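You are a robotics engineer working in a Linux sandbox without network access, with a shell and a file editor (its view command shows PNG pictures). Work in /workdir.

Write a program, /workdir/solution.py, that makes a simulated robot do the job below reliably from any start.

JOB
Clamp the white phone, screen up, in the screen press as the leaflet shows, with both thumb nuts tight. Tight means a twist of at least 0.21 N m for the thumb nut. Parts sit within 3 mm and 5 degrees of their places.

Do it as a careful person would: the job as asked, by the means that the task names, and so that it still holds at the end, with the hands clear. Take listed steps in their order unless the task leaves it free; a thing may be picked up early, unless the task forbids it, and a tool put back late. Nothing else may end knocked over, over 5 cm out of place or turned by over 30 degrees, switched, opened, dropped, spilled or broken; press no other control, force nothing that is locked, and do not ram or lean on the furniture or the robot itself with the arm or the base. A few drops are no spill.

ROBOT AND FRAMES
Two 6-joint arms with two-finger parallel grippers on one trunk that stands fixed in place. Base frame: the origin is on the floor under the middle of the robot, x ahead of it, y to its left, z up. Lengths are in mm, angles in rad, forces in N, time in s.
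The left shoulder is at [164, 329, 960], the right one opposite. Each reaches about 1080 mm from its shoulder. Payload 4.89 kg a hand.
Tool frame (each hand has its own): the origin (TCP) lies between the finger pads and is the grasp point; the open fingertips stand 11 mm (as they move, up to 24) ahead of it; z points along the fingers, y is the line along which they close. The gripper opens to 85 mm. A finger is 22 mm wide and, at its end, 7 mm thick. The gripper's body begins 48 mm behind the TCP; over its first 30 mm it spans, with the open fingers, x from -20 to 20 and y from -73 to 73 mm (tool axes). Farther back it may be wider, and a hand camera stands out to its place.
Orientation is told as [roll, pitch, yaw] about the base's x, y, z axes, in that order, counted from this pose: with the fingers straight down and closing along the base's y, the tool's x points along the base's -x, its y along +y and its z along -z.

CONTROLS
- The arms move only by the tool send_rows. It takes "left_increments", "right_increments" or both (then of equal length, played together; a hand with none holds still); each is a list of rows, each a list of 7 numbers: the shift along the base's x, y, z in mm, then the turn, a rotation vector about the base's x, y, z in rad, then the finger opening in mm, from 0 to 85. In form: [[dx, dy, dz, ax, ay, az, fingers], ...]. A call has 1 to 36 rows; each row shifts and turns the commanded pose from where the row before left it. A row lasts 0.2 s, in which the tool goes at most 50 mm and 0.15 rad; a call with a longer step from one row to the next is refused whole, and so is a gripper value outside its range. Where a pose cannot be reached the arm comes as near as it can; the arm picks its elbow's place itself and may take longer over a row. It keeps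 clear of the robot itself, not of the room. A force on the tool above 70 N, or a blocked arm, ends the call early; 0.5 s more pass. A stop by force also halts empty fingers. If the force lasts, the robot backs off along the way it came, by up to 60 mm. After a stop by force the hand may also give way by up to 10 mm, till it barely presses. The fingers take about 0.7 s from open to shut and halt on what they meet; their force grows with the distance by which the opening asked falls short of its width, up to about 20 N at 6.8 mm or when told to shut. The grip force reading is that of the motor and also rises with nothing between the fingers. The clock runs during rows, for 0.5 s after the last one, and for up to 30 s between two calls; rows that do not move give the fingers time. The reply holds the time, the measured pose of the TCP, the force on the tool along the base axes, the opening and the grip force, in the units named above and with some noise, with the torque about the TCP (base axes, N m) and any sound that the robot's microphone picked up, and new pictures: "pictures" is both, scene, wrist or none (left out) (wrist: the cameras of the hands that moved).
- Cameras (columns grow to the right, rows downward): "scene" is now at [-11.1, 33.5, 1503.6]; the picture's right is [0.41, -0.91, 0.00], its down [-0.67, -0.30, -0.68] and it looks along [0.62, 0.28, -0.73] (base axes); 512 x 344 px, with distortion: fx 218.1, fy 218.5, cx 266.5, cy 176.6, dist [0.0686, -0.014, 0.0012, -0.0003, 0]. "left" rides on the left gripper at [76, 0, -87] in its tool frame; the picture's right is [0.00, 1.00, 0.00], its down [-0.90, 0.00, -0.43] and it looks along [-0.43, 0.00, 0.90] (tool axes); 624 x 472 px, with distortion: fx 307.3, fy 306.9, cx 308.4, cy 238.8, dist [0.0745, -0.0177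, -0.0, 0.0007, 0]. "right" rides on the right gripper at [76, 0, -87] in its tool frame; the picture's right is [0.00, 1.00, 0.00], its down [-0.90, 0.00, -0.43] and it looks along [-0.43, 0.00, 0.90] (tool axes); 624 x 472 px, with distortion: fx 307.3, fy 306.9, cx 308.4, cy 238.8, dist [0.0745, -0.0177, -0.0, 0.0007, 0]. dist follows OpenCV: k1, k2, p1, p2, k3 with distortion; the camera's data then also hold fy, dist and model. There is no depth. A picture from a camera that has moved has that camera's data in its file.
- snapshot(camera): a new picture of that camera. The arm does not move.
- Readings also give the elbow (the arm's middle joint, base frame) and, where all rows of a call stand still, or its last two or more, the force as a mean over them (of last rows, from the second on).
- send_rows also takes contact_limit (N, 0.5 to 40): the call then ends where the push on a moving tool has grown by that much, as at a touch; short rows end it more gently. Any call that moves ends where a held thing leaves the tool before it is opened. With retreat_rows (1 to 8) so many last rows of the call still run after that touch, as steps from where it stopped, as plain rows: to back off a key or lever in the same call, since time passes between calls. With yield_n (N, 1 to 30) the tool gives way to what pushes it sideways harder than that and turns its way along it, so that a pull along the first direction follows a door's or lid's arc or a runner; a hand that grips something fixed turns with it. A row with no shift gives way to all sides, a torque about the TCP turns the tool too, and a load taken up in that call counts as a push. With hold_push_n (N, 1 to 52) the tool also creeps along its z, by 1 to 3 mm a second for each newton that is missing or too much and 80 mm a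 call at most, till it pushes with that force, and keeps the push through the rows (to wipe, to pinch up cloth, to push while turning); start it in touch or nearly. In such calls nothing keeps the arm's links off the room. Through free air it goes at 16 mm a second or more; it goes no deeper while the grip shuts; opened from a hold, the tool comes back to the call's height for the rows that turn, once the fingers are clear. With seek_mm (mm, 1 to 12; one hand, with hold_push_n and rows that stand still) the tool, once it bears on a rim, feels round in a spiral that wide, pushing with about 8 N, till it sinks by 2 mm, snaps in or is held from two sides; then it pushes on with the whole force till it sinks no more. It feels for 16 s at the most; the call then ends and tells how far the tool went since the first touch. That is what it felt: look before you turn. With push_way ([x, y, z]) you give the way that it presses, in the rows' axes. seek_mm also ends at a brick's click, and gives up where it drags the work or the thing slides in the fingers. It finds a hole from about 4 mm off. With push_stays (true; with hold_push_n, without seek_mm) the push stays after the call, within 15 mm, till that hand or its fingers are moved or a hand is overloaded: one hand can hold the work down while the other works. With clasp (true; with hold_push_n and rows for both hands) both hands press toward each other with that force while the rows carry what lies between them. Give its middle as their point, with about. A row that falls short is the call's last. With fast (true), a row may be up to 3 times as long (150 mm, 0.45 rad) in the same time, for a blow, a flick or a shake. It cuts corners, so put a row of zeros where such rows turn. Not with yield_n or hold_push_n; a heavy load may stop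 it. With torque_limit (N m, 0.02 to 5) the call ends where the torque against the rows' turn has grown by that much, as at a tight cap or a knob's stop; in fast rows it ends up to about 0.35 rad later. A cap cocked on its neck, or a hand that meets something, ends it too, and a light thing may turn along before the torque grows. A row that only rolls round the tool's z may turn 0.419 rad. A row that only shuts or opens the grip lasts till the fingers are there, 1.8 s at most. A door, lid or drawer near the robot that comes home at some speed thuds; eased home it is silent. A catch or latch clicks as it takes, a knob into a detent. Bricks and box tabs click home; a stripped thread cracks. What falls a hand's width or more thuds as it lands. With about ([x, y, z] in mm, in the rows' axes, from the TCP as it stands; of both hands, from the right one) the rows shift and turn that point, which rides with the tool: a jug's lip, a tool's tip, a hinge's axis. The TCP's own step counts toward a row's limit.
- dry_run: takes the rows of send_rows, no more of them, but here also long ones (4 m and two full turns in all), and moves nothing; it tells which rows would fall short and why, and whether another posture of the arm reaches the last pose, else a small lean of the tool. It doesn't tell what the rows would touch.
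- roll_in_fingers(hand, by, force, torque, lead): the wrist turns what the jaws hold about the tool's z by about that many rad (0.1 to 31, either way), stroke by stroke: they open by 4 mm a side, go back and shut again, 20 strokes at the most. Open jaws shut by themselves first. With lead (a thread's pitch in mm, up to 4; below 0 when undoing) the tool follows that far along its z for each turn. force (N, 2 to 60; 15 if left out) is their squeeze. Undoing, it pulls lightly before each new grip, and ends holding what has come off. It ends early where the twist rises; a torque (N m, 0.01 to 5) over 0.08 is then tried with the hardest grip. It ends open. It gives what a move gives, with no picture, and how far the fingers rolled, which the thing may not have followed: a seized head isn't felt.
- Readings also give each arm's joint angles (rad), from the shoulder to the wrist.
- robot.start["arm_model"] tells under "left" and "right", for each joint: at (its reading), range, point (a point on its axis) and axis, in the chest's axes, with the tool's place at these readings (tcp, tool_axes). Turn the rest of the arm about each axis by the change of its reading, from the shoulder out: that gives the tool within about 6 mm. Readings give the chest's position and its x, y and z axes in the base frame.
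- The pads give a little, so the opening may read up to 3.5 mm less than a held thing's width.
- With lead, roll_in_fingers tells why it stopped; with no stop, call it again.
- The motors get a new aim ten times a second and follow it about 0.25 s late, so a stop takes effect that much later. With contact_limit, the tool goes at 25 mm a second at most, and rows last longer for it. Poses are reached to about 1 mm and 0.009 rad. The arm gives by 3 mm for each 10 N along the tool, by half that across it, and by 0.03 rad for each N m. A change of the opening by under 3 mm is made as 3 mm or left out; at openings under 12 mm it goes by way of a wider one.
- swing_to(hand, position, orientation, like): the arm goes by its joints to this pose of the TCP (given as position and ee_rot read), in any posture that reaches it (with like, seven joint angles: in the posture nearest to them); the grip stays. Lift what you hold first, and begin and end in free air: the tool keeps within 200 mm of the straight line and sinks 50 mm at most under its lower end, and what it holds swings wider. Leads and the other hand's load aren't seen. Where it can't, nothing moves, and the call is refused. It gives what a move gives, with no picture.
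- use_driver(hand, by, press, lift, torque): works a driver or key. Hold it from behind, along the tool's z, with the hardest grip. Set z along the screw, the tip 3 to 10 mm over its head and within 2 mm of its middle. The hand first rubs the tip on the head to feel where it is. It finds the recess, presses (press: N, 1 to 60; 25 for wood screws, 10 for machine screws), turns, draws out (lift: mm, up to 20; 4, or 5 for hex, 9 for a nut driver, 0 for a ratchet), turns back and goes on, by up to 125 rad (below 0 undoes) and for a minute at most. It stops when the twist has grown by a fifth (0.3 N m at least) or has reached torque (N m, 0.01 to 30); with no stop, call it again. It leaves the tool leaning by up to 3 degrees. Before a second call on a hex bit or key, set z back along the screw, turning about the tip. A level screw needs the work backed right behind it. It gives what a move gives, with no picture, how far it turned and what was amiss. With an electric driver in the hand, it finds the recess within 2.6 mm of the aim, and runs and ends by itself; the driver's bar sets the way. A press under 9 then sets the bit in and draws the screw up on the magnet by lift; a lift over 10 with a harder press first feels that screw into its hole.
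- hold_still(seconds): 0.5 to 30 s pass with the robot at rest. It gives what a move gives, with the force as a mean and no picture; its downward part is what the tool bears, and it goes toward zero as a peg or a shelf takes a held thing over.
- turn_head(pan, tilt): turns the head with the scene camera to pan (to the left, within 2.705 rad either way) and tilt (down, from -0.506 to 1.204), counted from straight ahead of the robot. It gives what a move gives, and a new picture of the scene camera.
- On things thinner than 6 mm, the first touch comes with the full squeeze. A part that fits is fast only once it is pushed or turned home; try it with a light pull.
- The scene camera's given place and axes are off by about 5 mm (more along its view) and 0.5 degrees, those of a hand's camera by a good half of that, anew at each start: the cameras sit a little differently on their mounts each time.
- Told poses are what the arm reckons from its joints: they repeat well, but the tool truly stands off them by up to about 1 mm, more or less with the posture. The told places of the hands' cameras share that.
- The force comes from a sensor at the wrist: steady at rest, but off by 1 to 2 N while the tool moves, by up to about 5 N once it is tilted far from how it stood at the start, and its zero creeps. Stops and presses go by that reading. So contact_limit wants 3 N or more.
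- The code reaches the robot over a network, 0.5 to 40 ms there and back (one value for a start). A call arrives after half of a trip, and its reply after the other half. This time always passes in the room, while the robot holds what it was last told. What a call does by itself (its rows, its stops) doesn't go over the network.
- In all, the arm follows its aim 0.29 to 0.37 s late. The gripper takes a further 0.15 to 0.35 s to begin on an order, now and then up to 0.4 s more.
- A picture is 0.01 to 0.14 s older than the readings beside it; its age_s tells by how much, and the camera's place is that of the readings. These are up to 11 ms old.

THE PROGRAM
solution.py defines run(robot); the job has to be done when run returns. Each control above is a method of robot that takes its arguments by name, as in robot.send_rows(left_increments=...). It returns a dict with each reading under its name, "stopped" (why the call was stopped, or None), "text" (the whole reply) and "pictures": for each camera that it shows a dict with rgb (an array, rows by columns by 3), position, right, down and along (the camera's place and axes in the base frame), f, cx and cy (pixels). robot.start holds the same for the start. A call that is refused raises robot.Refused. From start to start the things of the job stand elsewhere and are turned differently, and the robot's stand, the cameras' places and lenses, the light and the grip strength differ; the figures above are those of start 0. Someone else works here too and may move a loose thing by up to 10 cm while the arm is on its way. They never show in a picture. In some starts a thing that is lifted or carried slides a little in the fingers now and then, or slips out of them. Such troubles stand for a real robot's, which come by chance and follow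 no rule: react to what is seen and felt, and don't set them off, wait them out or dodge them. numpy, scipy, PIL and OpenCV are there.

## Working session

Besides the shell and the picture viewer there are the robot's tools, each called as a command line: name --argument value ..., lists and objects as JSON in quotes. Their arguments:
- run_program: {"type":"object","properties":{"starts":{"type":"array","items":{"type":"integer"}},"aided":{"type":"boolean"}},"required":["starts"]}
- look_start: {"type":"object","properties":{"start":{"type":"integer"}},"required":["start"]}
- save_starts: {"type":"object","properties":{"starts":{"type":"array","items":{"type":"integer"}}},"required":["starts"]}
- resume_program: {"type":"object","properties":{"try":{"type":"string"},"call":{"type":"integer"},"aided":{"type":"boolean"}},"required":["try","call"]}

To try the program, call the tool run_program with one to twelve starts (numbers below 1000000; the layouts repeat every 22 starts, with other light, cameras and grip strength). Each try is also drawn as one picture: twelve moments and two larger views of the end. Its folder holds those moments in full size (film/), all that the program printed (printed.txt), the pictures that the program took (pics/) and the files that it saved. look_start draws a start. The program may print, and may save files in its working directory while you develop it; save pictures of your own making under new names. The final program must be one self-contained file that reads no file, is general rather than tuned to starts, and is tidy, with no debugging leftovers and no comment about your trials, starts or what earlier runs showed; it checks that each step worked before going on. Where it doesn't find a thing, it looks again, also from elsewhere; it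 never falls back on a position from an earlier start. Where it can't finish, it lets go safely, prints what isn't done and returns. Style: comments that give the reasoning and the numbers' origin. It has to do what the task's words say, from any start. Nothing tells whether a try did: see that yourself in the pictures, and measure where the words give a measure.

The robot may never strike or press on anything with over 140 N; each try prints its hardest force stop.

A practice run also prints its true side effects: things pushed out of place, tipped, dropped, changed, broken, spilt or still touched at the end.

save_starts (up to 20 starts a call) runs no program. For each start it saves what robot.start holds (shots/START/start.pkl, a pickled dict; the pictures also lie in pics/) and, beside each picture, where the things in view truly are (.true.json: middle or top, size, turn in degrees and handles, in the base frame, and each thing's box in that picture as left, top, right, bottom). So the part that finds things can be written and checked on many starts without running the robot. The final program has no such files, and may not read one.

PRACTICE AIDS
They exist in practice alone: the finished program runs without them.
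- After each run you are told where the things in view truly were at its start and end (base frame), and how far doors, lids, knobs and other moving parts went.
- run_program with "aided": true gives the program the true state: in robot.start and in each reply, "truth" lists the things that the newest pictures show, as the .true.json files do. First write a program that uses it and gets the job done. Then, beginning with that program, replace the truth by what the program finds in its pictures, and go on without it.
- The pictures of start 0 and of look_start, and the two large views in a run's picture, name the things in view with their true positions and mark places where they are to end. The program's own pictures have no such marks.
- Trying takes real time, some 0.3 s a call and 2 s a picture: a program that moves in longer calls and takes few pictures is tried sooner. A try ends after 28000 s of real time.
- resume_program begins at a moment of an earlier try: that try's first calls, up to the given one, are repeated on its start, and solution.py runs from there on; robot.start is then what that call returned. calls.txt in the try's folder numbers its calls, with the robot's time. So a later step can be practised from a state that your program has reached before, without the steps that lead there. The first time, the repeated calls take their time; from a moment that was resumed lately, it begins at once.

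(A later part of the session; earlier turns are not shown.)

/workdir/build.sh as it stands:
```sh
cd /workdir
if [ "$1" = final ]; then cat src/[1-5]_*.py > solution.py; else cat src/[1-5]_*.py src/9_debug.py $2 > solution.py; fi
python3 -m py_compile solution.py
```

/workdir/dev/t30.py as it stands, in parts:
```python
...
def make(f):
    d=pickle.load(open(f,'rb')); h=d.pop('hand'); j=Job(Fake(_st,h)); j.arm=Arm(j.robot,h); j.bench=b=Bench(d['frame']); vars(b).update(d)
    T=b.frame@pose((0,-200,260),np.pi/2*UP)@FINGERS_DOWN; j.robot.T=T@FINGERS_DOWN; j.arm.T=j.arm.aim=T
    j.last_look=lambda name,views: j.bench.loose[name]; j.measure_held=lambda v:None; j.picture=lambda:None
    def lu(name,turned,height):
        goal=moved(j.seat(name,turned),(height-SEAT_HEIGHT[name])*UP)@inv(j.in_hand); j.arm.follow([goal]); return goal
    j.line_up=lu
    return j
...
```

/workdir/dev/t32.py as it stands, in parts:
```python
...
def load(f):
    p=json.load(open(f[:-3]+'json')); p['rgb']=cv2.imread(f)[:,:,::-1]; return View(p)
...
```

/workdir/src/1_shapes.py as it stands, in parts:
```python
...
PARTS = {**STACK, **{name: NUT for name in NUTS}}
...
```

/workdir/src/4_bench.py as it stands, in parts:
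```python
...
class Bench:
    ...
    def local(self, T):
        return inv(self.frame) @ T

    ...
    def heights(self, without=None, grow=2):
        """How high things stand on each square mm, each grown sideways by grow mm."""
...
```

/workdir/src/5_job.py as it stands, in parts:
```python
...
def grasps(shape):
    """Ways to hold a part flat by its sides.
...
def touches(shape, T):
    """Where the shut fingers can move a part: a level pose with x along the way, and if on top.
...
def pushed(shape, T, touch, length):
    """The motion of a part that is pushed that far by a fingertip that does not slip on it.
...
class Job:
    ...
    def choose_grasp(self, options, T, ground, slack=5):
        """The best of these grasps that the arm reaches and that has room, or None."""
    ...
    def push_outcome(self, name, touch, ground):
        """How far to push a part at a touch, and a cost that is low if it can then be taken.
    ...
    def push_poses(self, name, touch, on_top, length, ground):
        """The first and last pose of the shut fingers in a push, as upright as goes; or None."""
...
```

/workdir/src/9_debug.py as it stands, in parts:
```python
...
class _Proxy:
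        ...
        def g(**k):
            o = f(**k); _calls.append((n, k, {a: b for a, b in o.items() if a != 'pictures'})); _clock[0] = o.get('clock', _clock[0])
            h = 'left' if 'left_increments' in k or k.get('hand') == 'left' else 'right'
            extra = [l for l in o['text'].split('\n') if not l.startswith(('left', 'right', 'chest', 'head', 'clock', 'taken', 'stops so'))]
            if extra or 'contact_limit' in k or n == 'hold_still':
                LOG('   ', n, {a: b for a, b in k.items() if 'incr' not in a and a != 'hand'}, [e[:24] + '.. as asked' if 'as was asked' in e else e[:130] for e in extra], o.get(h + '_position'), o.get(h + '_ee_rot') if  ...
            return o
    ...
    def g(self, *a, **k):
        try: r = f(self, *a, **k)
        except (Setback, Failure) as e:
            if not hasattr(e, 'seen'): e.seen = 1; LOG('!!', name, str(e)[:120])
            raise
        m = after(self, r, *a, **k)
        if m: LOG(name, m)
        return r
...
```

```bash
cd /workdir; export OMP_NUM_THREADS=1; grep -E "^(7[1-9]|8[0-9]|90|4[0-7]) " dev/t38_new.out | cut -c1-120; cat > dev/t40.py <<'E'
import sys; A2=sys.argv[1:]; sys.argv=['x','8','no']
exec(open('/workdir/dev/t30.py').read())
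cases=pickle.load(open('/workdir/dev/cases.pkl','rb'))
for i in A2:
    f,name,T=cases[int(i)]; j=make(f); b=j.bench; b.loose[name]=T; ground=b.heights(name); print(i)
    for touch,top in touches(PARTS[name],T):
        if top: break
        c,l=j.push_outcome(name,touch,ground); e=l and j.push_poses(name,touch,top,l,ground)
        T2=pushed(PARTS[name],T,touch,l)@T; g=j.choose_grasp(grasps(PARTS[name]),T2,ground)
        print(S(b.local(touch)),round(c,1),l,bool(e),S(b.local(T2)),g and round(g.cost,1))
E
python3 dev/t40.py 87
```

```text
40 L17 green r941 (-211,36,25) push20@-65(-203,18,25) OK1 2s
41 L17 green r983 (-182,95,25) push50@-65(-162,68,44) OK1 1s
42 L17 green r968 (-168,85,25) push40@-65(-152,64,40) OK1 2s
43 L17 green r938 (-199,39,25) push20@-65(-191,20,25) OK1 2s
44 L17 green r969 (-176,83,25) push40@-65(-159,61,40) OK1 2s
45 L17 green r969 (-159,90,25) push40@-65(-143,68,40) OK1 2s
46 L17 green r959 (-170,75,25) push40@-65(-153,53,40) OK1 2s
47 L17 green r965 (-161,85,25) push40@-65(-145,63,40) OK1 2s
71 L21 green r1001 (-200,108,29) push60@-61(-175,78,52) OK1 3s
72 L21 green r961 (-132,92,29) drag26@-91(-136,73,34) OK1 6s
73 L21 green r1006 (-205,110,29) push60@-61(-180,80,52) OK1 2s
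74 L21 green r996 (-130,130,29) push50@-61(-108,105,48) OK1 2s
75 L21 green r1016 (-219,116,29) push70@-61(-190,81,56) OK1 3s
76 L21 green r957 (-153,79,29) push30@-61(-139,64,40) OK1 2s
77 L21 green r977 (-173,93,29) push40@-61(-154,73,44) OK1 2s
78 L21 green r996 (-176,112,29) push50@-61(-154,87,48) OK1 2s
79 L21 green r987 (-124,122,29) push40@-61(-106,102,44) OK1 2s
80 L21 green r984 (-191,94,29) push50@-61(-169,68,48) OK1 3s
81 L21 green r993 (-200,99,29) push50@-61(-178,74,48) OK1 2s
82 L21 green r986 (-152,111,29) push40@-61(-134,91,44) OK1 2s
83 L21 green r958 (-110,96,29) push40@-151(-145,77,29) push20@-61(-136,67,37) OK2 7s
84 L21 green r1011 (-171,130,29) push60@-61(-146,100,52) OK1 2s
85 L21 green r1017 (-229,112,29) push70@-61(-200,77,56) OK1 3s
86 L21 green r1011 (-167,132,29) push60@-61(-142,102,52) OK1 2s
87 L21 green r967 (-133,98,29) push40@-61(-126,72,14) push20@14(-106,77,14) drag17@44(-96,87,14) push40@14(-58,97,14) pu
88 L21 green r967 (-132,98,29) push40@-61(-125,72,14) drag17@44(-115,82,14) push50@14(-66,94,14) push40@14(-28,104,14) d
89 L21 green r981 (-155,104,29) push40@-61(-137,84,44) OK1 2s
90 L21 green r974 (-157,96,29) push40@-61(-139,76,44) OK1 2s
87
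[-190.92   65.66    3.94] [-0.   -0.   29.34] 459.4 20 True [-116.03  107.74   -0.25] [-0.15 -0.01 29.34] None
[-118.91   72.05    4.03] [ -0.     0.   119.34] 973.0 20 True [-143.26  115.37   -0.25] [-0.15 -0.01 29.34] None
[-76.41  95.93   4.03] [ -0.     0.   119.34] 751.4 20 True [-143.02  107.8    -0.25] [-0.15 -0.01 36.94] None
[-161.41   48.16    4.03] [ -0.     0.   119.34] 783.4 20 True [-136.92  111.23   -0.25] [-0.15 -0.01 21.73] None
[-76.02 130.23   3.97] [   0.      0.   -150.66] 322.1 40 True [-168.33   78.34   -0.25] [-0.15 -0.01 29.34] None
[-148.02  123.85    3.88] [  0.    -0.   -60.66] 340.0 20 True [-123.66   80.5    -0.25] [-0.15 -0.01 29.34] None
[-190.52   99.96    3.88] [  0.    -0.   -60.66] 320.6 30 True [-119.52   83.3    -0.25] [-0.15 -0.01 40.93] 9.0
[-105.53  147.73    3.88] [  0.    -0.   -60.66] 294.2 40 True [-126.29   72.48   -0.25] [-0.15 -0.01 13.65] 13.0
```

```bash
cd /workdir; sh build.sh final; awk 'length>100{print FILENAME": "FNR}' solution.py; python3 -m pyflakes solution.py 2>&1 | head; grep -nE "open\(|pickle|truth|LOG|start [0-9]|trial|earlier run" solution.py; mkdir -p old/v23; cp -r src solution.py old/v23/; cat src/2_vision.py
```

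```text
python3.13: No module named pyflakes
# ------------------------------------------------------------------------------ vision

# Hue ranges in degrees, wide enough for the cameras' colour casts.
HUES = {"red": (-15, 17), "orange": (19, 37), "yellow": (37, 66), "green": (82, 140),
        "table": (165, 204), "blue": (210, 268),
        "brass": (35, 140), "copper": (17, 90)}  # nut and bar with the sides that mirror the bench
# For a part's face: what the whole part looks like from any side, and what else looks so.
NEUTRALS = ("black", "grey", "neutral")
ANY_SIDE = {"green": ("green", ("yellow",)), "red": ("red", ()),
            "neutral": ("neutral", NEUTRALS), "grey": ("neutral", NEUTRALS),
            "orange": ("copper", ("yellow",)), "yellow": ("brass", ("yellow", "green"))}


class View:
    """One picture with its camera. told is the camera's pose as the robot gives it."""

    def __init__(self, picture):
        self.rgb = picture["rgb"].astype(np.float32)
        self.lens = np.array([[picture["f"], 0, picture["cx"]],
                              [0, picture.get("fy", picture["f"]), picture["cy"]], [0, 0, 1]])
        self.dist = np.array(picture.get("dist", np.zeros(5)), float)
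        axes = np.array([picture["right"], picture["down"], picture["along"]]).T
        self.told = pose(picture["position"], Rotation.from_matrix(axes).as_rotvec())
        self.T = self.told
        self.hand = []  # (shape, pose) of the gripper, where it is in the picture
        self.maps = {}

    def pixels(self, points):
        """Pixels of points in the camera's frame; the clips keep far ones from folding back."""
        x, y = np.clip(points[:, :2] / np.maximum(points[:, 2:], 1e-3), -3, 3).T
        k1, k2, p1, p2, k3 = self.dist
        r2 = np.minimum(x * x + y * y, 3.5)
        swell = 1 + r2 * (k1 + r2 * (k2 + r2 * k3))
        u = x * swell + 2 * p1 * x * y + p2 * (r2 + 2 * x * x)
        v = y * swell + 2 * p2 * x * y + p1 * (r2 + 2 * y * y)
        return np.stack([u, v], 1) * self.lens.diagonal()[:2] + self.lens[:2, 2]

    def project(self, T, points):
        return self.pixels(apply(inv(self.T) @ T, points))

    def rays(self, uv):
        flat = cv2.undistortPoints(np.asarray(uv, float).reshape(-1, 1, 2), self.lens, self.dist)
        return np.c_[flat.reshape(-1, 2), np.ones(len(flat))] @ self.T[:3, :3].T

    def on_plane(self, uv, frame, z):
        """Where pixels lie on the plane at height z of a frame, in that frame."""
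        eye, rays = apply(inv(frame), self.T[:3, 3]), self.rays(uv) @ frame[:3, :3]
        return (eye + rays * (z - eye[2]) / np.minimum(rays[:, 2:], -0.05))[:, :2]

    def grid(self, frame, xs, ys, z):
        """Pixels of a level grid in a frame, with rows along ys and columns along xs."""
        x, y = np.meshgrid(xs, ys)
        uv = self.project(frame, np.c_[x.ravel(), y.ravel(), np.full(x.size, z)])
        return uv.reshape(*x.shape, 2)

    def inside(self, uv, margin=0):
        size = np.array(self.rgb.shape[1::-1])
        return ((uv >= margin) & (uv <= size - 1 - margin)).all(-1)

    def likeness(self, stuff):
        """How much each pixel looks like that stuff, from 0 to 1."""
        if stuff not in self.maps:
            smooth = cv2.GaussianBlur(self.rgb, (0, 0), 0.7)
            hue, saturation, value = cv2.split(cv2.cvtColor(smooth, cv2.COLOR_RGB2HSV))
            chroma = saturation * value
            if stuff in HUES:
                low, high = HUES[stuff]
                beyond = np.abs((hue - (low + high) / 2 + 180) % 360 - 180) - (high - low) / 2
                like = ramp(beyond, 3, -3) * ramp(saturation, 0.18, 0.32) * ramp(chroma, 10, 24)
            elif stuff == "black":
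                like = ramp(value, 110, 70) * ramp(chroma, 36, 20)
            elif stuff == "grey":
                like = ramp(value, 55, 85) * ramp(saturation, 0.32, 0.2)
            else:  # neutral: the phone's screen is black, or white where it mirrors a lamp
                like = np.maximum(self.likeness("black"), ramp(saturation, 0.32, 0.2))
            self.maps[stuff] = like.astype(np.float32)
        return self.maps[stuff]

    def uncovered(self, things, grow=3):
        """1 at the pixels that show neither the gripper nor one of these things, else 0."""
        mask = np.ones(self.rgb.shape[:2], np.uint8)
        for shape, T in things + self.hand:
            for solid in shape.solids:
                rim = outline(self, solid, T, step=12)
                if rim:
                    cv2.fillPoly(mask, [np.round(rim[1]).astype(np.int32)], 0)
        return cv2.erode(mask, np.ones((2 * grow + 1,) * 2, np.uint8)).astype(np.float32)


def sample(image, uv, border=cv2.BORDER_CONSTANT):
    uv = uv.astype(np.float32)
    return cv2.remap(image, uv[..., 0], uv[..., 1], cv2.INTER_LINEAR, borderMode=border)


def outline(view, solid, T, step=4):
    """A solid's silhouette, every few pixels: own points, pixels, outward normals, depths."""
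    to_camera = inv(view.T) @ T
    seen = apply(to_camera, solid.corners)
    ahead = seen[:, 2] > 5
    if ahead.sum() < 3:
        return None
    corners, seen = solid.corners[ahead], seen[ahead]
    flat = seen[:, :2] / seen[:, 2:] * view.lens[0, 0]
    a = cv2.convexHull(flat.astype(np.float32), returnPoints=False).ravel()
    b = np.roll(a, -1)
    length = norm(flat[b] - flat[a], axis=1) + 1e-9
    ends = np.cumsum(length)
    count = int(np.clip(ends[-1] / step, 32, 500))
    along = (np.arange(count) + 0.5) * ends[-1] / count
    side = np.searchsorted(ends, along)
    a, b, share = a[side], b[side], 1 - (ends[side] - along) / length[side]
    share = share * seen[a, 2] / (share * seen[a, 2] + (1 - share) * seen[b, 2])  # perspective
    run = corners[b] - corners[a]
    points = corners[a] + run * share[:, None]
    here = apply(to_camera, points)
    uv = view.pixels(here)
    du, dv = (view.pixels(apply(to_camera, points + 1e-3 * run)) - uv).T
    return points, uv, np.stack([dv, -du], 1) / (np.hypot(du, dv)[:, None] + 1e-12), here[:, 2]


def first_hit(view, uv, things):
    """Depth and stuff of the nearest known solid at each pixel."""
    rays, depth, stuff = view.rays(uv), np.full(len(uv), np.inf), np.full(len(uv), "", "U8")
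    for shape, T in things:
        eye, own_rays = apply(inv(T), view.T[:3, 3]), rays @ T[:3, :3]
        passing = norm(np.cross(own_rays, eye), axis=1) / norm(own_rays, axis=1)
        near = np.flatnonzero(passing < norm(shape.corners, axis=1).max())
        for solid in shape.solids:
            run = solid.entry(eye, own_rays[near])
            nearer = run < depth[near]
            depth[near[nearer]], stuff[near[nearer]] = run[nearer], solid.stuff
    return depth, stuff


class Edges:
    """The picture's edges within reach pixels of where a shape's outline should be.

    A long reach goes by likeness alone, which is hard to mislead; a short one goes by the
    colours on both sides of the outline, which is good to a tenth of a pixel.
    """

    def __init__(self, view, shape, T, things, reach):
        self.view, self.count, self.share = view, 0, 0.0
        rims = [(outline(view, s, T, 2 if s.stuff == "hole" else 4), s.stuff)
                for s in shape.solids if s.traced and (reach < 4 or s.stuff != "screen")]
        rims = [(*rim, np.full(len(rim[0]), stuff, "U8")) for rim, stuff in rims if rim]
        if not rims:
            return
        points, uv, normal, depth, stuff = (np.concatenate(column) for column in zip(*rims))
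        # Keep what is in sight, with the same stuff within and a different one beyond.
        keep, everything = view.inside(uv, 5), things + view.hand + [(shape, T)]
        behind, hit = first_hit(view, uv - 2 * normal, everything)
        keep &= ((hit == stuff) | (hit == "screen") & (stuff == "neutral")) & (behind > depth - 15)
        glare = sample(view.rgb, (uv - 3 * normal)[None])[0, :, 0] > 100
        keep &= ~(glare & (stuff == "screen"))
        for gap in (1, 4):
            behind, hit = first_hit(view, uv + gap * normal, everything)
            keep &= (hit != stuff) & (behind > depth - 10) & (hit != "steel") & (hit != "hand")
        self.count, self.share = keep.sum(), keep[stuff != "screen"].mean()
        if not self.count:
            return
        self.points, uv, self.normal, stuff = points[keep], uv[keep], normal[keep], stuff[keep]
        steps = np.arange(-reach - 4, reach + 4.1, 0.5)
        lines = uv[:, None] + steps[:, None] * self.normal[:, None]
        slope = (self.by_likeness(lines, stuff, shape.stuff) if reach > 4 and shape is not PHONE
                 else self.by_colour(lines, stuff, steps))
        favour = (np.abs(steps) <= reach) * np.exp(-0.5 * (steps / reach) ** 2)
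        peaks = slope * (slope == maximum_filter1d(slope, 3)) * favour
        best = np.argmax(peaks, axis=1).clip(1, len(steps) - 2)
        before, peak, after = (slope[np.arange(self.count), best + k] for k in (-1, 0, 1))
        self.weight = ramp(peak, 0.3, 1) * (peaks.max(1) > 0)
        offset = steps[best] + 0.25 * (after - before) / np.maximum(2 * peak - before - after, 1e-9)
        self.found = uv + np.where(self.weight > 0, offset, 0)[:, None] * self.normal

    def by_likeness(self, lines, stuff, around_holes):
        profile = np.zeros(lines.shape[:2])
        for kind in set(stuff):
            like = -self.view.likeness(around_holes) if kind == "hole" else self.view.likeness(kind)
            profile[stuff == kind] = sample(like, lines[stuff == kind], cv2.BORDER_REPLICATE)
        return -gaussian_filter1d(profile, 4, order=1, mode="nearest") / 0.06  # 1: a clear step

    def by_colour(self, lines, stuff, steps):
        colours = sample(self.view.rgb, lines, cv2.BORDER_REPLICATE)
        inner = colours[:, np.abs(steps + 2.75) < 1].mean(1)
        change = colours[:, np.abs(steps - 2.75) < 1].mean(1) - inner
        # Shade on a coloured thing scales its colour, so that kind of change counts little.
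        own = inner / (norm(inner, axis=1, keepdims=True) + 1e-6)
        shade = own * (change * own).sum(1, keepdims=True)
        change -= 0.9 * np.isin(stuff, ("red", "green", "blue"))[:, None] * shade
        change /= norm(change, axis=1, keepdims=True) + 1e-6
        # The phone's rim is too thin to take its colour; it has more red than all around it.
        change[stuff == "screen"], change[stuff == "neutral"] = (1, 0, 0), (-1, 0, 0)
        profile = (colours * change[:, None]).sum(2)
        return gaussian_filter1d(profile, 1.8, order=1, mode="nearest") / 3  # 1: 20 grey levels

    def misfit(self, T):
        return ((self.view.project(T, self.points) - self.found) * self.normal).sum(1)


def solve(misfit, weight, start, spread, reach):
    """Robust least squares; each unknown is expected within its spread of zero.

    Points along one edge err together, so each counts as if good to 1.5 pixels only.
    """
    x, scale = start / spread, max(0.4, reach / 4)
    for _ in range(5):
        error = misfit(x * spread)
        rates = np.array([misfit((x + 1e-3 * unit) * spread) - error
                          for unit in np.eye(len(x))]) / 1e-3
        pull = rates * weight / (1 + (error / scale) ** 2) / 1.5 ** 2
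        x = x - np.linalg.solve(pull @ rates.T + np.eye(len(x)), pull @ error + x)
    return x * spread


# How far a pose may be from its guess: along and about the thing's own x, y and z.
LYING = np.array([20, 20, 0.4, 0.003, 0.003, 0.3])
ANYHOW = np.array([20, 20, 10, 0.2, 0.2, 0.3])
FIXED = np.array([0.4, 0.4, 0.3, 0.0015, 0.0015, 0.0015])
HELD = np.array([10, 1, 3, 0.015, 0.15, 0.02])
NOT_SLID = np.array([2, 1, 0.4, 0.015, 0.01, 0.02])
ON_STUD = np.array([0.3, 0.3, 5, 0.005, 0.005, 0.005])
FAR, NEAR, FINE = (14, 10, 6, 3, 2), (6, 3, 2), (3, 2)  # the reach of each round, in pixels


class Fit:
    """A shape's pose, fitted to its edges in some views.

    share is how much of the outline was in sight, match how much of that was met.
    """

    def __init__(self, views, shape, guess, things, spread, reaches=NEAR):
        self.T, self.share, self.match = guess, 0.0, 0.0
        spread = spread * (1, 1, 1, 1, 1, 1e-6 if shape.round else 1)
        x = np.zeros(6)
        for reach in reaches:
            edges = [e for e in (Edges(v, shape, self.T, things, reach) for v in views) if e.count]
            if not edges:
                return

            def misfit(x):
                T = guess @ pose(x[:3], x[3:])
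                return np.concatenate([e.misfit(T) for e in edges])

            weight = np.concatenate([e.weight for e in edges])
            x = solve(misfit, weight, x, spread, reach)
            self.T = guess @ pose(x[:3], x[3:])
        self.share = max(e.share for e in edges)
        self.match = np.mean((weight > 0.2) * ramp(np.abs(misfit(x)), 1.4, 0.6))

    @property
    def good(self):
        return self.share > 0.3 and self.match > 0.6


def matches(evidence, seen, xs, ys, template, reach, angles):
    """Slide and turn a template over a map: the peaks as (score, x, y, angle), best first.

    A perfect match scores 1, and still does with a quarter of it hidden.
    """
    cell = xs[1] - xs[0]
    span = cell * np.arange(-np.ceil(reach / cell), np.ceil(reach / cell) + 1)
    x, y = np.meshgrid(span, span)
    best, turned = np.zeros_like(evidence), np.zeros_like(evidence)
    for angle in angles:
        cos, sin = np.cos(angle), np.sin(angle)
        within, around = template(x * cos + y * sin, y * cos - x * sin)
        kernel = (within / within.sum() - around / around.sum()).astype(np.float32) / 2
        total, share = (cv2.filter2D(image, -1, k, borderType=cv2.BORDER_CONSTANT)
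                        for image, k in ((evidence, kernel), (seen, np.abs(kernel))))
        score = total / np.maximum(share, 0.75)
        turned[score > best], best = angle, np.maximum(best, score)
    rows, columns = np.nonzero((best == cv2.dilate(best, np.ones((13, 13)))) & (best > 0.3))
    return sorted(zip(best[rows, columns], xs[columns], ys[rows], turned[rows, columns]))[::-1]


def spot(view, shape, frame, things, heights=(0,), least=0.6):
    """Rough poses at which a shape may lie level at these heights of a frame, best first."""
    free, like = view.uncovered(things), view.likeness(shape.stuff)
    pixels = 3 * np.argwhere((cv2.erode(like, np.ones((3, 3))) * free)[::3, ::3] > 0.5)[:, ::-1]
    half_length, half_width, top = shape.face
    eye = apply(inv(frame), view.T[:3, 3])

    def template(x, y):
        beyond = (np.hypot(x, y) - half_length if shape.round
                  else np.maximum(np.abs(x) - half_length, np.abs(y) - half_width))
        return (beyond < 0) & (beyond > -10), (beyond > 2) & (beyond < 10)

    found = []
    for height in heights if len(pixels) else ():
        plan = view.on_plane(pixels, frame, height + top)
        plan = plan[norm(plan - eye[:2], axis=1) < 1.8 * (eye[2] - height)]  # not too flat a view
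        if len(plan):
            xs, ys = (np.arange(low - 30, high + 30, 2.5)
                      for low, high in zip(plan.min(0), plan.max(0)))
            uv = view.grid(frame, xs, ys, height + top)
            peaks = matches(sample((2 * like - 1) * free, uv), sample(free, uv), xs, ys, template,
                            np.hypot(half_length, half_width) + 12,
                            [0] if shape.round else np.arange(0, np.pi, 4 / half_length))
            found += [(score, frame @ pose((x, y, height), angle * UP))
                      for score, x, y, angle in peaks if score > least]
    return [T for _, T in sorted(found, key=lambda entry: -entry[0])]


def darkness(view, T, things):
    """The darkest fifth of the phone's or plate's face at T against the bench; NaN if hidden.

    Both are of one size. The plate gives 0.65 or more, the screen 0.3 or less unless it glares.
    """
    uv = view.grid(T, np.linspace(-58, 58, 20), np.linspace(-23, 23, 9), 9)
    free, bench = sample(view.uncovered(things), uv) > 0.99, view.likeness("table") > 0.5
    if free.mean() < 0.4 or not bench.any():
        return np.nan
    value = view.rgb.max(2)
    return np.percentile(sample(value, uv)[free], 20) / np.median(value[bench])


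class Silhouettes:
    """Finds a tumbled part, whose face may be hidden, by its silhouette in several views.

    Each view comes with a map that is above 0 where it may show the part, below where not.
    """

    def __init__(self, views, maps, shape):
        self.views, self.maps, self.shape = views, maps, shape
        self.hull = shape.corners[ConvexHull(shape.corners).vertices]

    def sums(self, T):
        """The maps' sum over the part's silhouettes, and their area."""
        total, area = 0.0, 1.0
        for view, values in zip(self.views, self.maps):
            uv = view.project(T, self.hull)
            low = np.clip(uv.min(0), 0, None).astype(int)
            high = np.clip(uv.max(0) + 2, 0, None).astype(int)
            patch = values[low[1]:high[1], low[0]:high[0]]
            if patch.size:
                mask = np.zeros(patch.shape, np.uint8)
                rim = cv2.convexHull(np.round(16 * (uv - low)).astype(np.int32))
                count = cv2.countNonZero(cv2.fillConvexPoly(mask, rim, 1, shift=4))
                total, area = total + count * cv2.mean(patch, mask)[0], area + count
        return total, area

    def filled(self, T):
        return np.divide(*self.sums(T))

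    def best(self, frame, near, rolls):
        """The best pose near a point of a frame, rolled about its x within those bounds."""
        shape, reach = self.shape, 15 + self.shape.length / 4
        slope = 0 if shape.round else np.arcsin(STUD_TOP / shape.length)

        def placed(x):
            turn = Rotation.from_euler("xyz", x[3:]).as_rotvec()
            return frame @ pose(x[:3], turn) @ pose(-shape.middle)

        bounds = [*np.add.outer(near, (-reach, reach)), (2, STUD_TOP + 15),
                  rolls, (-slope, slope), (-np.pi, np.pi)]
        found = differential_evolution(lambda x: -self.sums(placed(x))[0], bounds, tol=0.002,
                                       popsize=20, maxiter=120, polish=False)
        return placed(found.x)
```

```bash
cd /workdir; diff old/v21/solution.py solution.py
```

```text
1050,1051c1050,1052
<     A push in the middle of a side shifts it, one near the end of a long side turns it. Where
<     no finger fits behind it, it can be dragged by the middle or the leading edge of its top.
---
>     A push in the middle of a side shifts it, one near the end of a long side turns it. Where no
>     finger fits or reaches behind it, it can be dragged any way by its top: by the middle, or by
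>     the leading end.
1053,1063c1054,1073
<     for angle in heading(T) + np.arange(0, 360, 30 if shape.round else 90) * DEGREE:
<         track = pose(turn=angle * UP)
<         corners = apply(inv(track) @ T, shape.corners)
<         rear = corners[corners[:, 0] < corners[:, 0].min() + 3]
<         middle, side = (rear.min(0) + rear.max(0)) / 2, np.ptp(rear[:, 1])
<         for share in (0, -0.38, 0.38) if side > 100 and tilt(T) < 10 * DEGREE else (0,):
<             yield track @ pose((rear[:, 0].min(), middle[1] + share * side, middle[2])), False
<         top = corners[corners[:, 2] > corners[:, 2].max() - 3]
<         middle, most = (top.min(0) + top.max(0)) / 2, top.max(0)
<         for x in {middle[0], max(middle[0], most[0] - 6)}:
<             yield track @ pose((x, middle[1], most[2])), True
---
>     for on_top in (False, True):
>         for angle in np.arange(0, 360, 30 if shape.round or on_top else 90) * DEGREE:
>             track = pose(turn=(heading(T) + angle) * UP)
>             corners = apply(inv(track) @ T, shape.corners)
>             if on_top:
>                 top = corners[corners[:, 2] > corners[:, 2].max() - 3]
>                 middle, lead = middle_of(top), middle_of(top[top[:, 0] > top[:, 0].max() - 3])
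>                 inset = shape.width / 6  # the fingertip slips a little, and should stay on it
>                 for share in {0, 1 - inset / max(norm(lead - middle), inset)}:
>                     x, y, _ = middle + share * (lead - middle)
>                     yield track @ pose((x, y, top[:, 2].max())), True
>                 continue
>             rear = corners[corners[:, 0] < corners[:, 0].min() + 3]
>             (_, y, z), side = middle_of(rear), np.ptp(rear[:, 1])
>             for share in (0, -0.38, 0.38) if side > 100 and tilt(T) < 10 * DEGREE else (0,):
>                 yield track @ pose((rear[:, 0].min(), y + share * side, z)), False
> 
> 
> def middle_of(points):
>     return (points.min(0) + points.max(0)) / 2
1069c1079
<     The bench's friction is taken to act at a third of the part's length from its middle.
---
>     The bench's friction and the flat finger resist its turning like a drag at its very ends.
1075c1085
<         turn = np.cross(lever, way) / (lever @ lever + (shape.length / 3) ** 2)
---
>         turn = np.cross(lever, way) / (lever @ lever + (shape.length / 2) ** 2)
1096c1106
<         self.misses, self.pushes = 0, []  # grasps that failed in a row; where pushes began
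---
>         self.misses, self.pushes = 0, []  # grasps that failed in a row; where pushes ended
1189a1200,1201
>         # A nut that slides down in the fingers would meet the bench, so a touch ends its way.
>         limit = {"contact_limit": 12} if self.held in NUTS else {}
1191c1203,1204
<         arm.follow([path[0], *path[::2], path[-1], path[-1], goal], rest=2)
---
>         if not arm.follow([path[0], *path[::2], path[-1], path[-1], goal], rest=2, **limit):
>             raise Setback(f"the {self.held} met something on its way")
1538,1539c1551,1556
<         """How far to push a part at a touch, and a cost that is low if it can then be taken."""
<         bench, shape, T = self.bench, PARTS[name], self.bench.loose[name]
---
>         """How far to push a part at a touch, and a cost that is low if it can then be taken.
> 
>         Failing that, it should come nearer to a handy place. Each mm that it goes farther out
>         than an upright hand reaches costs dearly, since from there it may never come back.
>         """
>         arm, bench, shape, T = self.arm, self.bench, PARTS[name], self.bench.loose[name]
1543a1561
>         far = max(norm((flat[:3, 3] - arm.base)[:2]), arm.links + arm.knuckle)
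1550a1569,1570
>             place = apply(change, flat[:3, 3])
>             loss = 30 * max(0, norm((place - arm.base)[:2]) - far)
1553,1555c1573,1575
<                 return length, length
<             gain = norm(flat[:3, 3] - handy) - norm(apply(change, flat[:3, 3]) - handy)
<             best = min(best, (400 - gain - 2 * min(length, 40), length))
---
>                 return length + loss, length
>             gain = norm(flat[:3, 3] - handy) - norm(place - handy)
>             best = min(best, (400 - gain - 2 * min(length, 40) + loss, length))
1583a1604
>         A drag by the end costs most, since the finger soon slips off there.
1586c1607,1608
<         ground, T, plans = bench.heights(name), bench.loose[name], []
---
>         ground, T, best = bench.heights(name), bench.loose[name], (np.inf, None)
>         leans = not shape.round and tilt(T) > 10 * DEGREE
1587a1610,1614
>             topples = leans and T[:3, 2] @ touch[:3, 0] > 0.5  # by its raised edge
>             off_middle = norm((touch - T)[:2, 3])
>             drawback = 200 * topples + on_top * (500 if leans else 150 + 2 * off_middle)
>             if drawback > best[0]:
>                 continue
1589c1616,1617
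<             ends = length and self.push_poses(name, touch, on_top, length, ground)
---
>             cost += drawback
>             ends = cost < best[0] and self.push_poses(name, touch, on_top, length, ground)
1591,1595c1619,1622
<                 tried = sum(norm(ends[1][:3, 3] - place) < 10 for place in self.pushes)
<                 topples = not shape.round and T[:3, 2] @ touch[:3, 0] > 0.5  # by its raised edge
<                 cost += 200 * topples + 400 * tried + on_top * (150 if shape is NUT else 500)
<                 plans.append((cost, touch, on_top, *ends))
<         if not plans:
---
>                 cost += 400 * sum(norm(ends[1][:3, 3] - place) < 10 for place in self.pushes)
>                 if cost < best[0]:
>                     best = (cost, (touch, on_top, *ends))
>         if best[1] is None:
1597c1624
<         _, touch, on_top, first, last = min(plans, key=lambda plan: plan[0])
---
>         touch, on_top, first, last = best[1]
1608c1635
<         arm.shift((last - first)[:3, 3], speed=5, contact_limit=12)
---
>         arm.shift((last - first)[:3, 3], speed=5, contact_limit=12 + 7 * on_top)  # its friction
1854c1881,1882
<         self.insist("tightening the nuts", 8, self.tighten)
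---
>         # If the bar lies askew, one nut has up to 2 mm, or four strokes, farther to go.
>         self.insist("tightening the nuts", 12, self.tighten)
```

run_program --starts '[80,81,82,83,84,85,86,87,88,89,90,91]'

```text
start 80: the program ran to its end; ended at 1308 s after 659 calls; force stops 0; side effects: none; picture: runs/043_start80/film.png
truly, at the start (base frame, mm): green pad middle [774.0, -76.0, 744.0], turned -100.0 degrees; white phone middle [958.0, -231.0, 745.0], turned -102.0 degrees; red pad middle [915.0, -424.0, 744.0], turned -114.0 degrees; pressure plate middle [707.0, -444.0, 748.0], turned 139.0 degrees; bridge bar middle [650.0, -245.0, 745.0], turned -91.0 degrees; thumb nut middle [695.0, 17.0, 747.0], turned -149.0 degrees; thumb nut middle [825.0, -514.0, 747.0], turned -4.0 degrees; cleaning tray middle [800.0, 185.0, 754.0], turned -90.0 degrees
truly, at the end (base frame, mm): green pad middle [868.0, -215.0, 756.0], turned -90.0 degrees; white phone middle [868.0, -215.0, 765.0], turned -90.0 degrees; red pad middle [868.0, -216.0, 773.0], turned -90.0 degrees; pressure plate middle [868.0, -216.0, 785.0], turned 90.0 degrees; bridge bar middle [868.0, -215.0, 798.0], turned -90.0 degrees; thumb nut middle [868.0, -305.0, 811.0], turned -75.0 degrees; thumb nut middle [868.0, -125.0, 810.0], turned -5.0 degrees; microfibre cloth middle [823.0, 495.0, 742.0], its own corners [[644.0, 627.0, 741.0], [687.0, 318.0, 741.0], [1002.0, 366.0, 741.0], [957.0, 667.0, 741.0]], 99% lying open
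fitting the second thumb nut: the second thumb nut met something on its way; trying again
fitting the second thumb nut: stopped in row 3 (right hand): the held thing left the tool; the commanded pose is now the measured one; trying again
The second thumb nut bore 0.31 N m.
The first thumb nut bore 0.31 N m.
The second thumb nut bore 0.31 N m.
The first thumb nut bore 0.35 N m.
The second thumb nut bore 0.27 N m.
The first thumb nut bore 0.28 N m.
The phone is clamped and both thumb nuts are tight.

start 81: the program ran to its end; ended at 958 s after 372 calls; force stops 0; side effects: none; picture: runs/043_start81/film.png
truly, at the start (base frame, mm): green pad middle [583.0, 611.0, 744.0], turned 42.0 degrees; white phone middle [558.0, 474.0, 745.0], turned 136.0 degrees; red pad middle [817.0, 269.0, 744.0], turned -51.0 degrees; pressure plate middle [670.0, 356.0, 748.0], turned -49.0 degrees; bridge bar middle [634.0, 286.0, 745.0], turned 135.0 degrees; thumb nut middle [436.0, 466.0, 747.0], turned 169.0 degrees; thumb nut middle [769.0, 572.0, 747.0], turned -90.0 degrees; cleaning tray middle [399.0, 732.0, 754.0], turned -45.0 degrees
truly, at the end (base frame, mm): green pad middle [731.0, 497.0, 756.0], turned -45.0 degrees; white phone middle [731.0, 497.0, 765.0], turned 135.0 degrees; red pad middle [731.0, 497.0, 773.0], turned -45.0 degrees; pressure plate middle [731.0, 497.0, 785.0], turned -45.0 degrees; bridge bar middle [731.0, 496.0, 798.0], turned 135.0 degrees; thumb nut middle [794.0, 433.0, 811.0], turned 1.0 degrees; thumb nut middle [667.0, 561.0, 810.0], turned -156.0 degrees
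The second thumb nut bore 0.44 N m.
The first thumb nut bore 0.42 N m.
The second thumb nut bore 0.46 N m.
The first thumb nut bore 0.43 N m.
The second thumb nut bore 0.36 N m.
The first thumb nut bore 0.36 N m.
The phone is clamped and both thumb nuts are tight.

start 82: the program ran to its end; ended at 1269 s after 643 calls; force stops 0; side effects: none; picture: runs/043_start82/film.png
truly, at the start (base frame, mm): green pad middle [909.0, -83.0, 744.0], turned -126.0 degrees; white phone middle [762.0, -90.0, 745.0], turned 43.0 degrees; red pad middle [891.0, -470.0, 744.0], turned 114.0 degrees; pressure plate middle [729.0, -390.0, 748.0], turned -91.0 degrees; bridge bar middle [641.0, -430.0, 745.0], turned 106.0 degrees; thumb nut middle [793.0, -363.0, 747.0], turned 87.0 degrees; thumb nut middle [699.0, -235.0, 747.0], turned 46.0 degrees; cleaning tray middle [800.0, 135.0, 754.0], turned -90.0 degrees
truly, at the end (base frame, mm): green pad middle [868.0, -265.0, 756.0], turned -90.0 degrees; white phone middle [868.0, -264.0, 765.0], turned 90.0 degrees; red pad middle [868.0, -265.0, 773.0], turned 90.0 degrees; pressure plate middle [868.0, -265.0, 785.0], turned -90.0 degrees; bridge bar middle [867.0, -265.0, 798.0], turned 90.0 degrees; thumb nut middle [868.0, -175.0, 811.0], turned 125.0 degrees; thumb nut middle [868.0, -355.0, 811.0], turned 37.0 degrees; swab tube middle [718.0, 680.0, 779.0], turned -90.0 degrees; microfibre cloth middle [823.0, 445.0, 742.0], its own corners [[644.0, 577.0, 741.0], [687.0, 268.0, 741.0], [1002.0, 316.0, 741.0], [957.0, 617.0, 741.0]], 99% lying open; air blower middle [838.0, 685.0, 792.0], turned -90.0 degrees
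fitting the red pad: the red pad is not where it was; trying again
fitting the red pad: stopped in row 12 (right hand): the held thing left the tool; the commanded pose is now the measured one; trying again
The second thumb nut bore 0.29 N m.
The first thumb nut bore 0.32 N m.
The second thumb nut bore 0.37 N m.
The first thumb nut bore 0.36 N m.
The second thumb nut bore 0.31 N m.
The first thumb nut bore 0.28 N m.
The phone is clamped and both thumb nuts are tight.

start 83: the program ran to its end; ended at 1153 s after 449 calls; force stops 0; side effects: none; picture: runs/043_start83/film.png
truly, at the start (base frame, mm): green pad middle [942.0, -10.0, 744.0], turned 115.0 degrees; white phone middle [799.0, -12.0, 745.0], turned -90.0 degrees; red pad middle [941.0, -438.0, 744.0], turned 97.0 degrees; pressure plate middle [813.0, -478.0, 748.0], turned -95.0 degrees; bridge bar middle [686.0, -112.0, 745.0], turned -85.0 degrees; thumb nut middle [942.0, -249.0, 747.0], turned 154.0 degrees; thumb nut middle [946.0, -158.0, 747.0], turned -35.0 degrees
truly, at the end (base frame, mm): green pad middle [867.0, -215.0, 756.0], turned 90.0 degrees; white phone middle [869.0, -214.0, 765.0], turned -90.0 degrees; red pad middle [868.0, -216.0, 773.0], turned 90.0 degrees; pressure plate middle [868.0, -215.0, 785.0], turned -90.0 degrees; bridge bar middle [868.0, -215.0, 798.0], turned -90.0 degrees; thumb nut middle [868.0, -125.0, 811.0], turned -116.0 degrees; thumb nut middle [868.0, -305.0, 810.0], turned -64.0 degrees; microfibre cloth middle [823.0, 495.0, 742.0], its own corners [[644.0, 627.0, 741.0], [687.0, 318.0, 741.0], [1002.0, 366.0, 741.0], [957.0, 667.0, 741.0]], 99% lying open
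fitting the phone: the phone is not where it was; trying again
The second thumb nut bore 0.47 N m.
The first thumb nut bore 0.45 N m.
The second thumb nut bore 0.46 N m.
The first thumb nut bore 0.42 N m.
The second thumb nut bore 0.35 N m.
The first thumb nut bore 0.28 N m.
The phone is clamped and both thumb nuts are tight.

start 84: the program ran to its end; ended at 1097 s after 433 calls; force stops 0; side effects: none; picture: runs/043_start84/film.png
truly, at the start (base frame, mm): green pad middle [937.0, -43.0, 744.0], turned 137.0 degrees; white phone middle [762.0, -69.0, 745.0], turned -141.0 degrees; red pad middle [865.0, -454.0, 744.0], turned 82.0 degrees; pressure plate middle [725.0, -325.0, 748.0], turned -90.0 degrees; bridge bar middle [635.0, -229.0, 745.0], turned -92.0 degrees; thumb nut middle [694.0, -191.0, 747.0], turned 93.0 degrees; thumb nut middle [736.0, -444.0, 747.0], turned 15.0 degrees
truly, at the end (base frame, mm): green pad middle [868.0, -215.0, 756.0], turned 90.0 degrees; white phone middle [869.0, -215.0, 765.0], turned -90.0 degrees; red pad middle [868.0, -215.0, 773.0], turned 90.0 degrees; pressure plate middle [868.0, -215.0, 785.0], turned -90.0 degrees; bridge bar middle [868.0, -215.0, 798.0], turned -90.0 degrees; thumb nut middle [868.0, -305.0, 810.0], turned 35.0 degrees; thumb nut middle [868.0, -125.0, 811.0], turned 137.0 degrees; swab tube middle [718.0, 730.0, 779.0], turned -90.0 degrees; microfibre cloth middle [823.0, 495.0, 742.0], its own corners [[644.0, 627.0, 741.0], [687.0, 318.0, 741.0], [1002.0, 366.0, 741.0], [957.0, 667.0, 741.0]], 99% lying open
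fitting the green pad: the green pad is not where it was; trying again
The second thumb nut bore 0.43 N m.
The first thumb nut bore 0.43 N m.
The second thumb nut bore 0.45 N m.
The first thumb nut bore 0.48 N m.
The second thumb nut bore 0.38 N m.
The first thumb nut bore 0.27 N m.
The phone is clamped and both thumb nuts are tight.

start 85: the program ran to its end; ended at 1030 s after 456 calls; force stops 0; side effects: none; picture: runs/043_start85/film.png
truly, at the start (base frame, mm): green pad middle [941.0, -117.0, 744.0], turned 82.0 degrees; white phone middle [762.0, -134.0, 745.0], turned -95.0 degrees; red pad middle [909.0, -525.0, 744.0], turned -95.0 degrees; pressure plate middle [687.0, -510.0, 748.0], turned -3.0 degrees; bridge bar middle [727.0, -355.0, 745.0], turned -80.0 degrees; thumb nut middle [654.0, -197.0, 747.0], turned -88.0 degrees; thumb nut middle [939.0, -276.0, 747.0], turned 117.0 degrees; cleaning tray middle [800.0, 85.0, 754.0], turned -90.0 degrees
truly, at the end (base frame, mm): green pad middle [868.0, -315.0, 756.0], turned 90.0 degrees; white phone middle [869.0, -314.0, 765.0], turned -90.0 degrees; red pad middle [868.0, -315.0, 773.0], turned -90.0 degrees; pressure plate middle [868.0, -315.0, 785.0], turned 90.0 degrees; bridge bar middle [868.0, -315.0, 798.0], turned -90.0 degrees; thumb nut middle [868.0, -405.0, 811.0], turned -88.0 degrees; thumb nut middle [868.0, -225.0, 811.0], turned 152.0 degrees; microfibre cloth middle [823.0, 395.0, 742.0], its own corners [[644.0, 527.0, 741.0], [687.0, 218.0, 741.0], [1002.0, 266.0, 741.0], [957.0, 567.0, 741.0]], 99% lying open; swab tube middle [718.0, 630.0, 779.0], turned -90.0 degrees; dust brush middle [708.0, 715.0, 781.0], turned -90.0 degrees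; air blower middle [838.0, 635.0, 792.0], turned -90.0 degrees
The second thumb nut bore 0.41 N m.
The first thumb nut bore 0.42 N m.
The second thumb nut bore 0.45 N m.
The first thumb nut bore 0.42 N m.
The second thumb nut bore 0.37 N m.
The first thumb nut bore 0.27 N m.
The phone is clamped and both thumb nuts are tight.

start 86: the program ran to its end; ended at 1226 s after 519 calls; force stops 1, the hardest at 70 N; side effects: none; picture: runs/043_start86/film.png
truly, at the start (base frame, mm): green pad middle [961.0, -18.0, 744.0], turned -89.0 degrees; white phone middle [824.0, -29.0, 745.0], turned -73.0 degrees; red pad middle [893.0, -388.0, 744.0], turned 161.0 degrees; pressure plate middle [741.0, -269.0, 748.0], turned -73.0 degrees; bridge bar middle [651.0, -264.0, 745.0], turned -97.0 degrees; thumb nut middle [940.0, -239.0, 747.0], turned 40.0 degrees; thumb nut middle [727.0, -129.0, 747.0], turned -38.0 degrees; cleaning tray middle [800.0, 185.0, 754.0], turned -90.0 degrees
truly, at the end (base frame, mm): green pad middle [868.0, -215.0, 756.0], turned -90.0 degrees; white phone middle [868.0, -215.0, 765.0], turned -90.0 degrees; red pad middle [868.0, -214.0, 773.0], turned 90.0 degrees; pressure plate middle [869.0, -216.0, 785.0], turned -90.0 degrees; bridge bar middle [869.0, -214.0, 798.0], turned -90.0 degrees; thumb nut middle [868.0, -125.0, 811.0], turned 66.0 degrees; thumb nut middle [868.0, -305.0, 811.0], turned -22.0 degrees; microfibre cloth middle [823.0, 495.0, 742.0], its own corners [[644.0, 627.0, 741.0], [687.0, 318.0, 741.0], [1002.0, 366.0, 741.0], [957.0, 667.0, 741.0]], 99% lying open; swab tube middle [718.0, 730.0, 779.0], turned -90.0 degrees
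fitting the red pad: stopped in row 10 (right hand): the held thing left the tool; the commanded pose is now the measured one; trying again
fitting the red pad: stopped in row 18 (right hand): the held thing left the tool; the commanded pose is now the measured one; trying again
fitting the red pad: the fingers met something over the red pad; trying again
fitting the red pad: stopped in row 1 (right hand): the force on the tool passed its limit at 70 N (the readings are from after the stop); the commanded pose is now the measured one; trying again
The second thumb nut bore 0.43 N m.
The first thumb nut bore 0.42 N m.
The second thumb nut bore 0.45 N m.
The first thumb nut bore 0.46 N m.
The second thumb nut bore 0.29 N m.
The first thumb nut bore 0.26 N m.
The phone is clamped and both thumb nuts are tight.

start 87: the program ran to its end; ended at 1039 s after 415 calls; force stops 0; side effects: none; picture: runs/043_start87/film.png
truly, at the start (base frame, mm): green pad middle [918.0, -30.0, 744.0], turned 119.0 degrees; white phone middle [753.0, -36.0, 745.0], turned -166.0 degrees; red pad middle [941.0, -394.0, 744.0], turned 123.0 degrees; pressure plate middle [687.0, -414.0, 748.0], turned 37.0 degrees; bridge bar middle [694.0, -240.0, 745.0], turned -130.0 degrees; thumb nut middle [803.0, -234.0, 747.0], turned -8.0 degrees; thumb nut middle [815.0, -453.0, 747.0], turned -6.0 degrees
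truly, at the end (base frame, mm): green pad middle [868.0, -215.0, 756.0], turned 90.0 degrees; white phone middle [868.0, -216.0, 765.0], turned 90.0 degrees; red pad middle [868.0, -216.0, 773.0], turned 90.0 degrees; pressure plate middle [868.0, -215.0, 785.0], turned 90.0 degrees; bridge bar middle [868.0, -215.0, 798.0], turned -90.0 degrees; thumb nut middle [868.0, -305.0, 811.0], turned -43.0 degrees; thumb nut middle [868.0, -125.0, 811.0], turned 61.0 degrees; microfibre cloth middle [823.0, 495.0, 742.0], its own corners [[644.0, 627.0, 741.0], [687.0, 318.0, 741.0], [1002.0, 366.0, 741.0], [957.0, 667.0, 741.0]], 99% lying open
The second thumb nut bore 0.46 N m.
The first thumb nut bore 0.44 N m.
The second thumb nut bore 0.44 N m.
The first thumb nut bore 0.43 N m.
The second thumb nut bore 0.40 N m.
The first thumb nut bore 0.32 N m.
The phone is clamped and both thumb nuts are tight.

start 88: the program ran to its end; ended at 900 s after 360 calls; force stops 0; side effects: none; picture: runs/043_start88/film.png
truly, at the start (base frame, mm): green pad middle [687.0, 661.0, 744.0], turned -145.0 degrees; white phone middle [466.0, 522.0, 745.0], turned -93.0 degrees; red pad middle [879.0, 296.0, 744.0], turned 134.0 degrees; pressure plate middle [810.0, 207.0, 748.0], turned 121.0 degrees; bridge bar middle [625.0, 282.0, 745.0], turned 135.0 degrees; thumb nut middle [582.0, 571.0, 747.0], turned -17.0 degrees; thumb nut middle [593.0, 448.0, 747.0], turned 5.0 degrees; cleaning tray middle [399.0, 732.0, 754.0], turned -45.0 degrees
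truly, at the end (base frame, mm): green pad middle [731.0, 497.0, 756.0], turned 135.0 degrees; white phone middle [731.0, 498.0, 765.0], turned -45.0 degrees; red pad middle [731.0, 497.0, 773.0], turned 135.0 degrees; pressure plate middle [731.0, 497.0, 785.0], turned 135.0 degrees; bridge bar middle [731.0, 497.0, 798.0], turned 135.0 degrees; thumb nut middle [667.0, 561.0, 811.0], turned 49.0 degrees; thumb nut middle [794.0, 433.0, 811.0], turned 35.0 degrees
The second thumb nut bore 0.42 N m.
The first thumb nut bore 0.46 N m.
The second thumb nut bore 0.50 N m.
The first thumb nut bore 0.52 N m.
The second thumb nut bore 0.27 N m.
The first thumb nut bore 0.29 N m.
The phone is clamped and both thumb nuts are tight.

start 89: the program ran to its end; ended at 1015 s after 407 calls; force stops 0; side effects: none; picture: runs/043_start89/film.png
truly, at the start (base frame, mm): green pad middle [849.0, 2.0, 744.0], turned -23.0 degrees; white phone middle [714.0, -61.0, 745.0], turned 93.0 degrees; red pad middle [820.0, -464.0, 744.0], turned 172.0 degrees; pressure plate middle [762.0, -302.0, 748.0], turned 123.0 degrees; bridge bar middle [642.0, -211.0, 745.0], turned 96.0 degrees; thumb nut middle [952.0, -103.0, 747.0], turned -47.0 degrees; thumb nut middle [739.0, -171.0, 747.0], turned 139.0 degrees
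truly, at the end (base frame, mm): green pad middle [869.0, -216.0, 756.0], turned -90.0 degrees; white phone middle [868.0, -215.0, 765.0], turned 90.0 degrees; red pad middle [868.0, -215.0, 773.0], turned -90.0 degrees; pressure plate middle [868.0, -215.0, 785.0], turned 90.0 degrees; bridge bar middle [868.0, -215.0, 798.0], turned 90.0 degrees; thumb nut middle [868.0, -125.0, 811.0], turned -18.0 degrees; thumb nut middle [868.0, -305.0, 811.0], turned 122.0 degrees; swab tube middle [718.0, 730.0, 779.0], turned -90.0 degrees; microfibre cloth middle [823.0, 495.0, 742.0], its own corners [[644.0, 627.0, 741.0], [687.0, 318.0, 741.0], [1002.0, 366.0, 741.0], [957.0, 667.0, 741.0]], 99% lying open
The second thumb nut bore 0.45 N m.
The first thumb nut bore 0.43 N m.
The second thumb nut bore 0.50 N m.
The first thumb nut bore 0.47 N m.
The second thumb nut bore 0.31 N m.
The first thumb nut bore 0.26 N m.
The phone is clamped and both thumb nuts are tight.

start 90: the program ran to its end; ended at 1194 s after 594 calls; force stops 0; side effects: none; picture: runs/043_start90/film.png
truly, at the start (base frame, mm): green pad middle [902.0, -67.0, 744.0], turned 87.0 degrees; white phone middle [763.0, -53.0, 745.0], turned -7.0 degrees; red pad middle [873.0, -447.0, 744.0], turned -102.0 degrees; pressure plate middle [708.0, -492.0, 748.0], turned -160.0 degrees; bridge bar middle [681.0, -316.0, 745.0], turned -86.0 degrees; thumb nut middle [654.0, -68.0, 747.0], turned -126.0 degrees; thumb nut middle [734.0, -238.0, 747.0], turned -173.0 degrees; cleaning tray middle [800.0, 135.0, 754.0], turned -90.0 degrees
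truly, at the end (base frame, mm): green pad middle [868.0, -265.0, 756.0], turned 90.0 degrees; white phone middle [869.0, -265.0, 765.0], turned -90.0 degrees; red pad middle [868.0, -264.0, 773.0], turned -90.0 degrees; pressure plate middle [868.0, -265.0, 785.0], turned -90.0 degrees; bridge bar middle [868.0, -266.0, 798.0], turned -90.0 degrees; thumb nut middle [868.0, -355.0, 811.0], turned -96.0 degrees; thumb nut middle [868.0, -175.0, 811.0], turned -168.0 degrees; microfibre cloth middle [823.0, 445.0, 742.0], its own corners [[644.0, 577.0, 741.0], [687.0, 268.0, 741.0], [1002.0, 316.0, 741.0], [957.0, 617.0, 741.0]], 99% lying open; swab tube middle [718.0, 680.0, 779.0], turned -90.0 degrees
The second thumb nut bore 0.38 N m.
The first thumb nut bore 0.35 N m.
The second thumb nut bore 0.35 N m.
The first thumb nut bore 0.39 N m.
The second thumb nut bore 0.28 N m.
The first thumb nut bore 0.28 N m.
The phone is clamped and both thumb nuts are tight.

start 91: the program ran to its end; ended at 934 s after 371 calls; force stops 0; side effects: none; picture: runs/043_start91/film.png
truly, at the start (base frame, mm): green pad middle [923.0, -48.0, 744.0], turned -172.0 degrees; white phone middle [723.0, -116.0, 745.0], turned -89.0 degrees; red pad middle [848.0, -401.0, 744.0], turned -80.0 degrees; pressure plate middle [727.0, -296.0, 748.0], turned -90.0 degrees; bridge bar middle [652.0, -288.0, 745.0], turned -86.0 degrees; thumb nut middle [946.0, -408.0, 747.0], turned -175.0 degrees; thumb nut middle [938.0, -248.0, 747.0], turned -50.0 degrees
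truly, at the end (base frame, mm): green pad middle [868.0, -215.0, 756.0], turned 90.0 degrees; white phone middle [868.0, -215.0, 765.0], turned -90.0 degrees; red pad middle [868.0, -215.0, 773.0], turned -90.0 degrees; pressure plate middle [868.0, -216.0, 785.0], turned -90.0 degrees; bridge bar middle [868.0, -215.0, 798.0], turned -90.0 degrees; thumb nut middle [868.0, -305.0, 810.0], turned 171.0 degrees; thumb nut middle [868.0, -125.0, 811.0], turned 50.0 degrees; swab tube middle [718.0, 730.0, 779.0], turned -90.0 degrees; microfibre cloth middle [823.0, 495.0, 742.0], its own corners [[644.0, 627.0, 741.0], [687.0, 318.0, 741.0], [1002.0, 366.0, 741.0], [957.0, 667.0, 741.0]], 99% lying open
The second thumb nut bore 0.48 N m.
The first thumb nut bore 0.43 N m.
The second thumb nut bore 0.48 N m.
The first thumb nut bore 0.43 N m.
The second thumb nut bore 0.31 N m.
The first thumb nut bore 0.33 N m.
The phone is clamped and both thumb nuts are tight.
```

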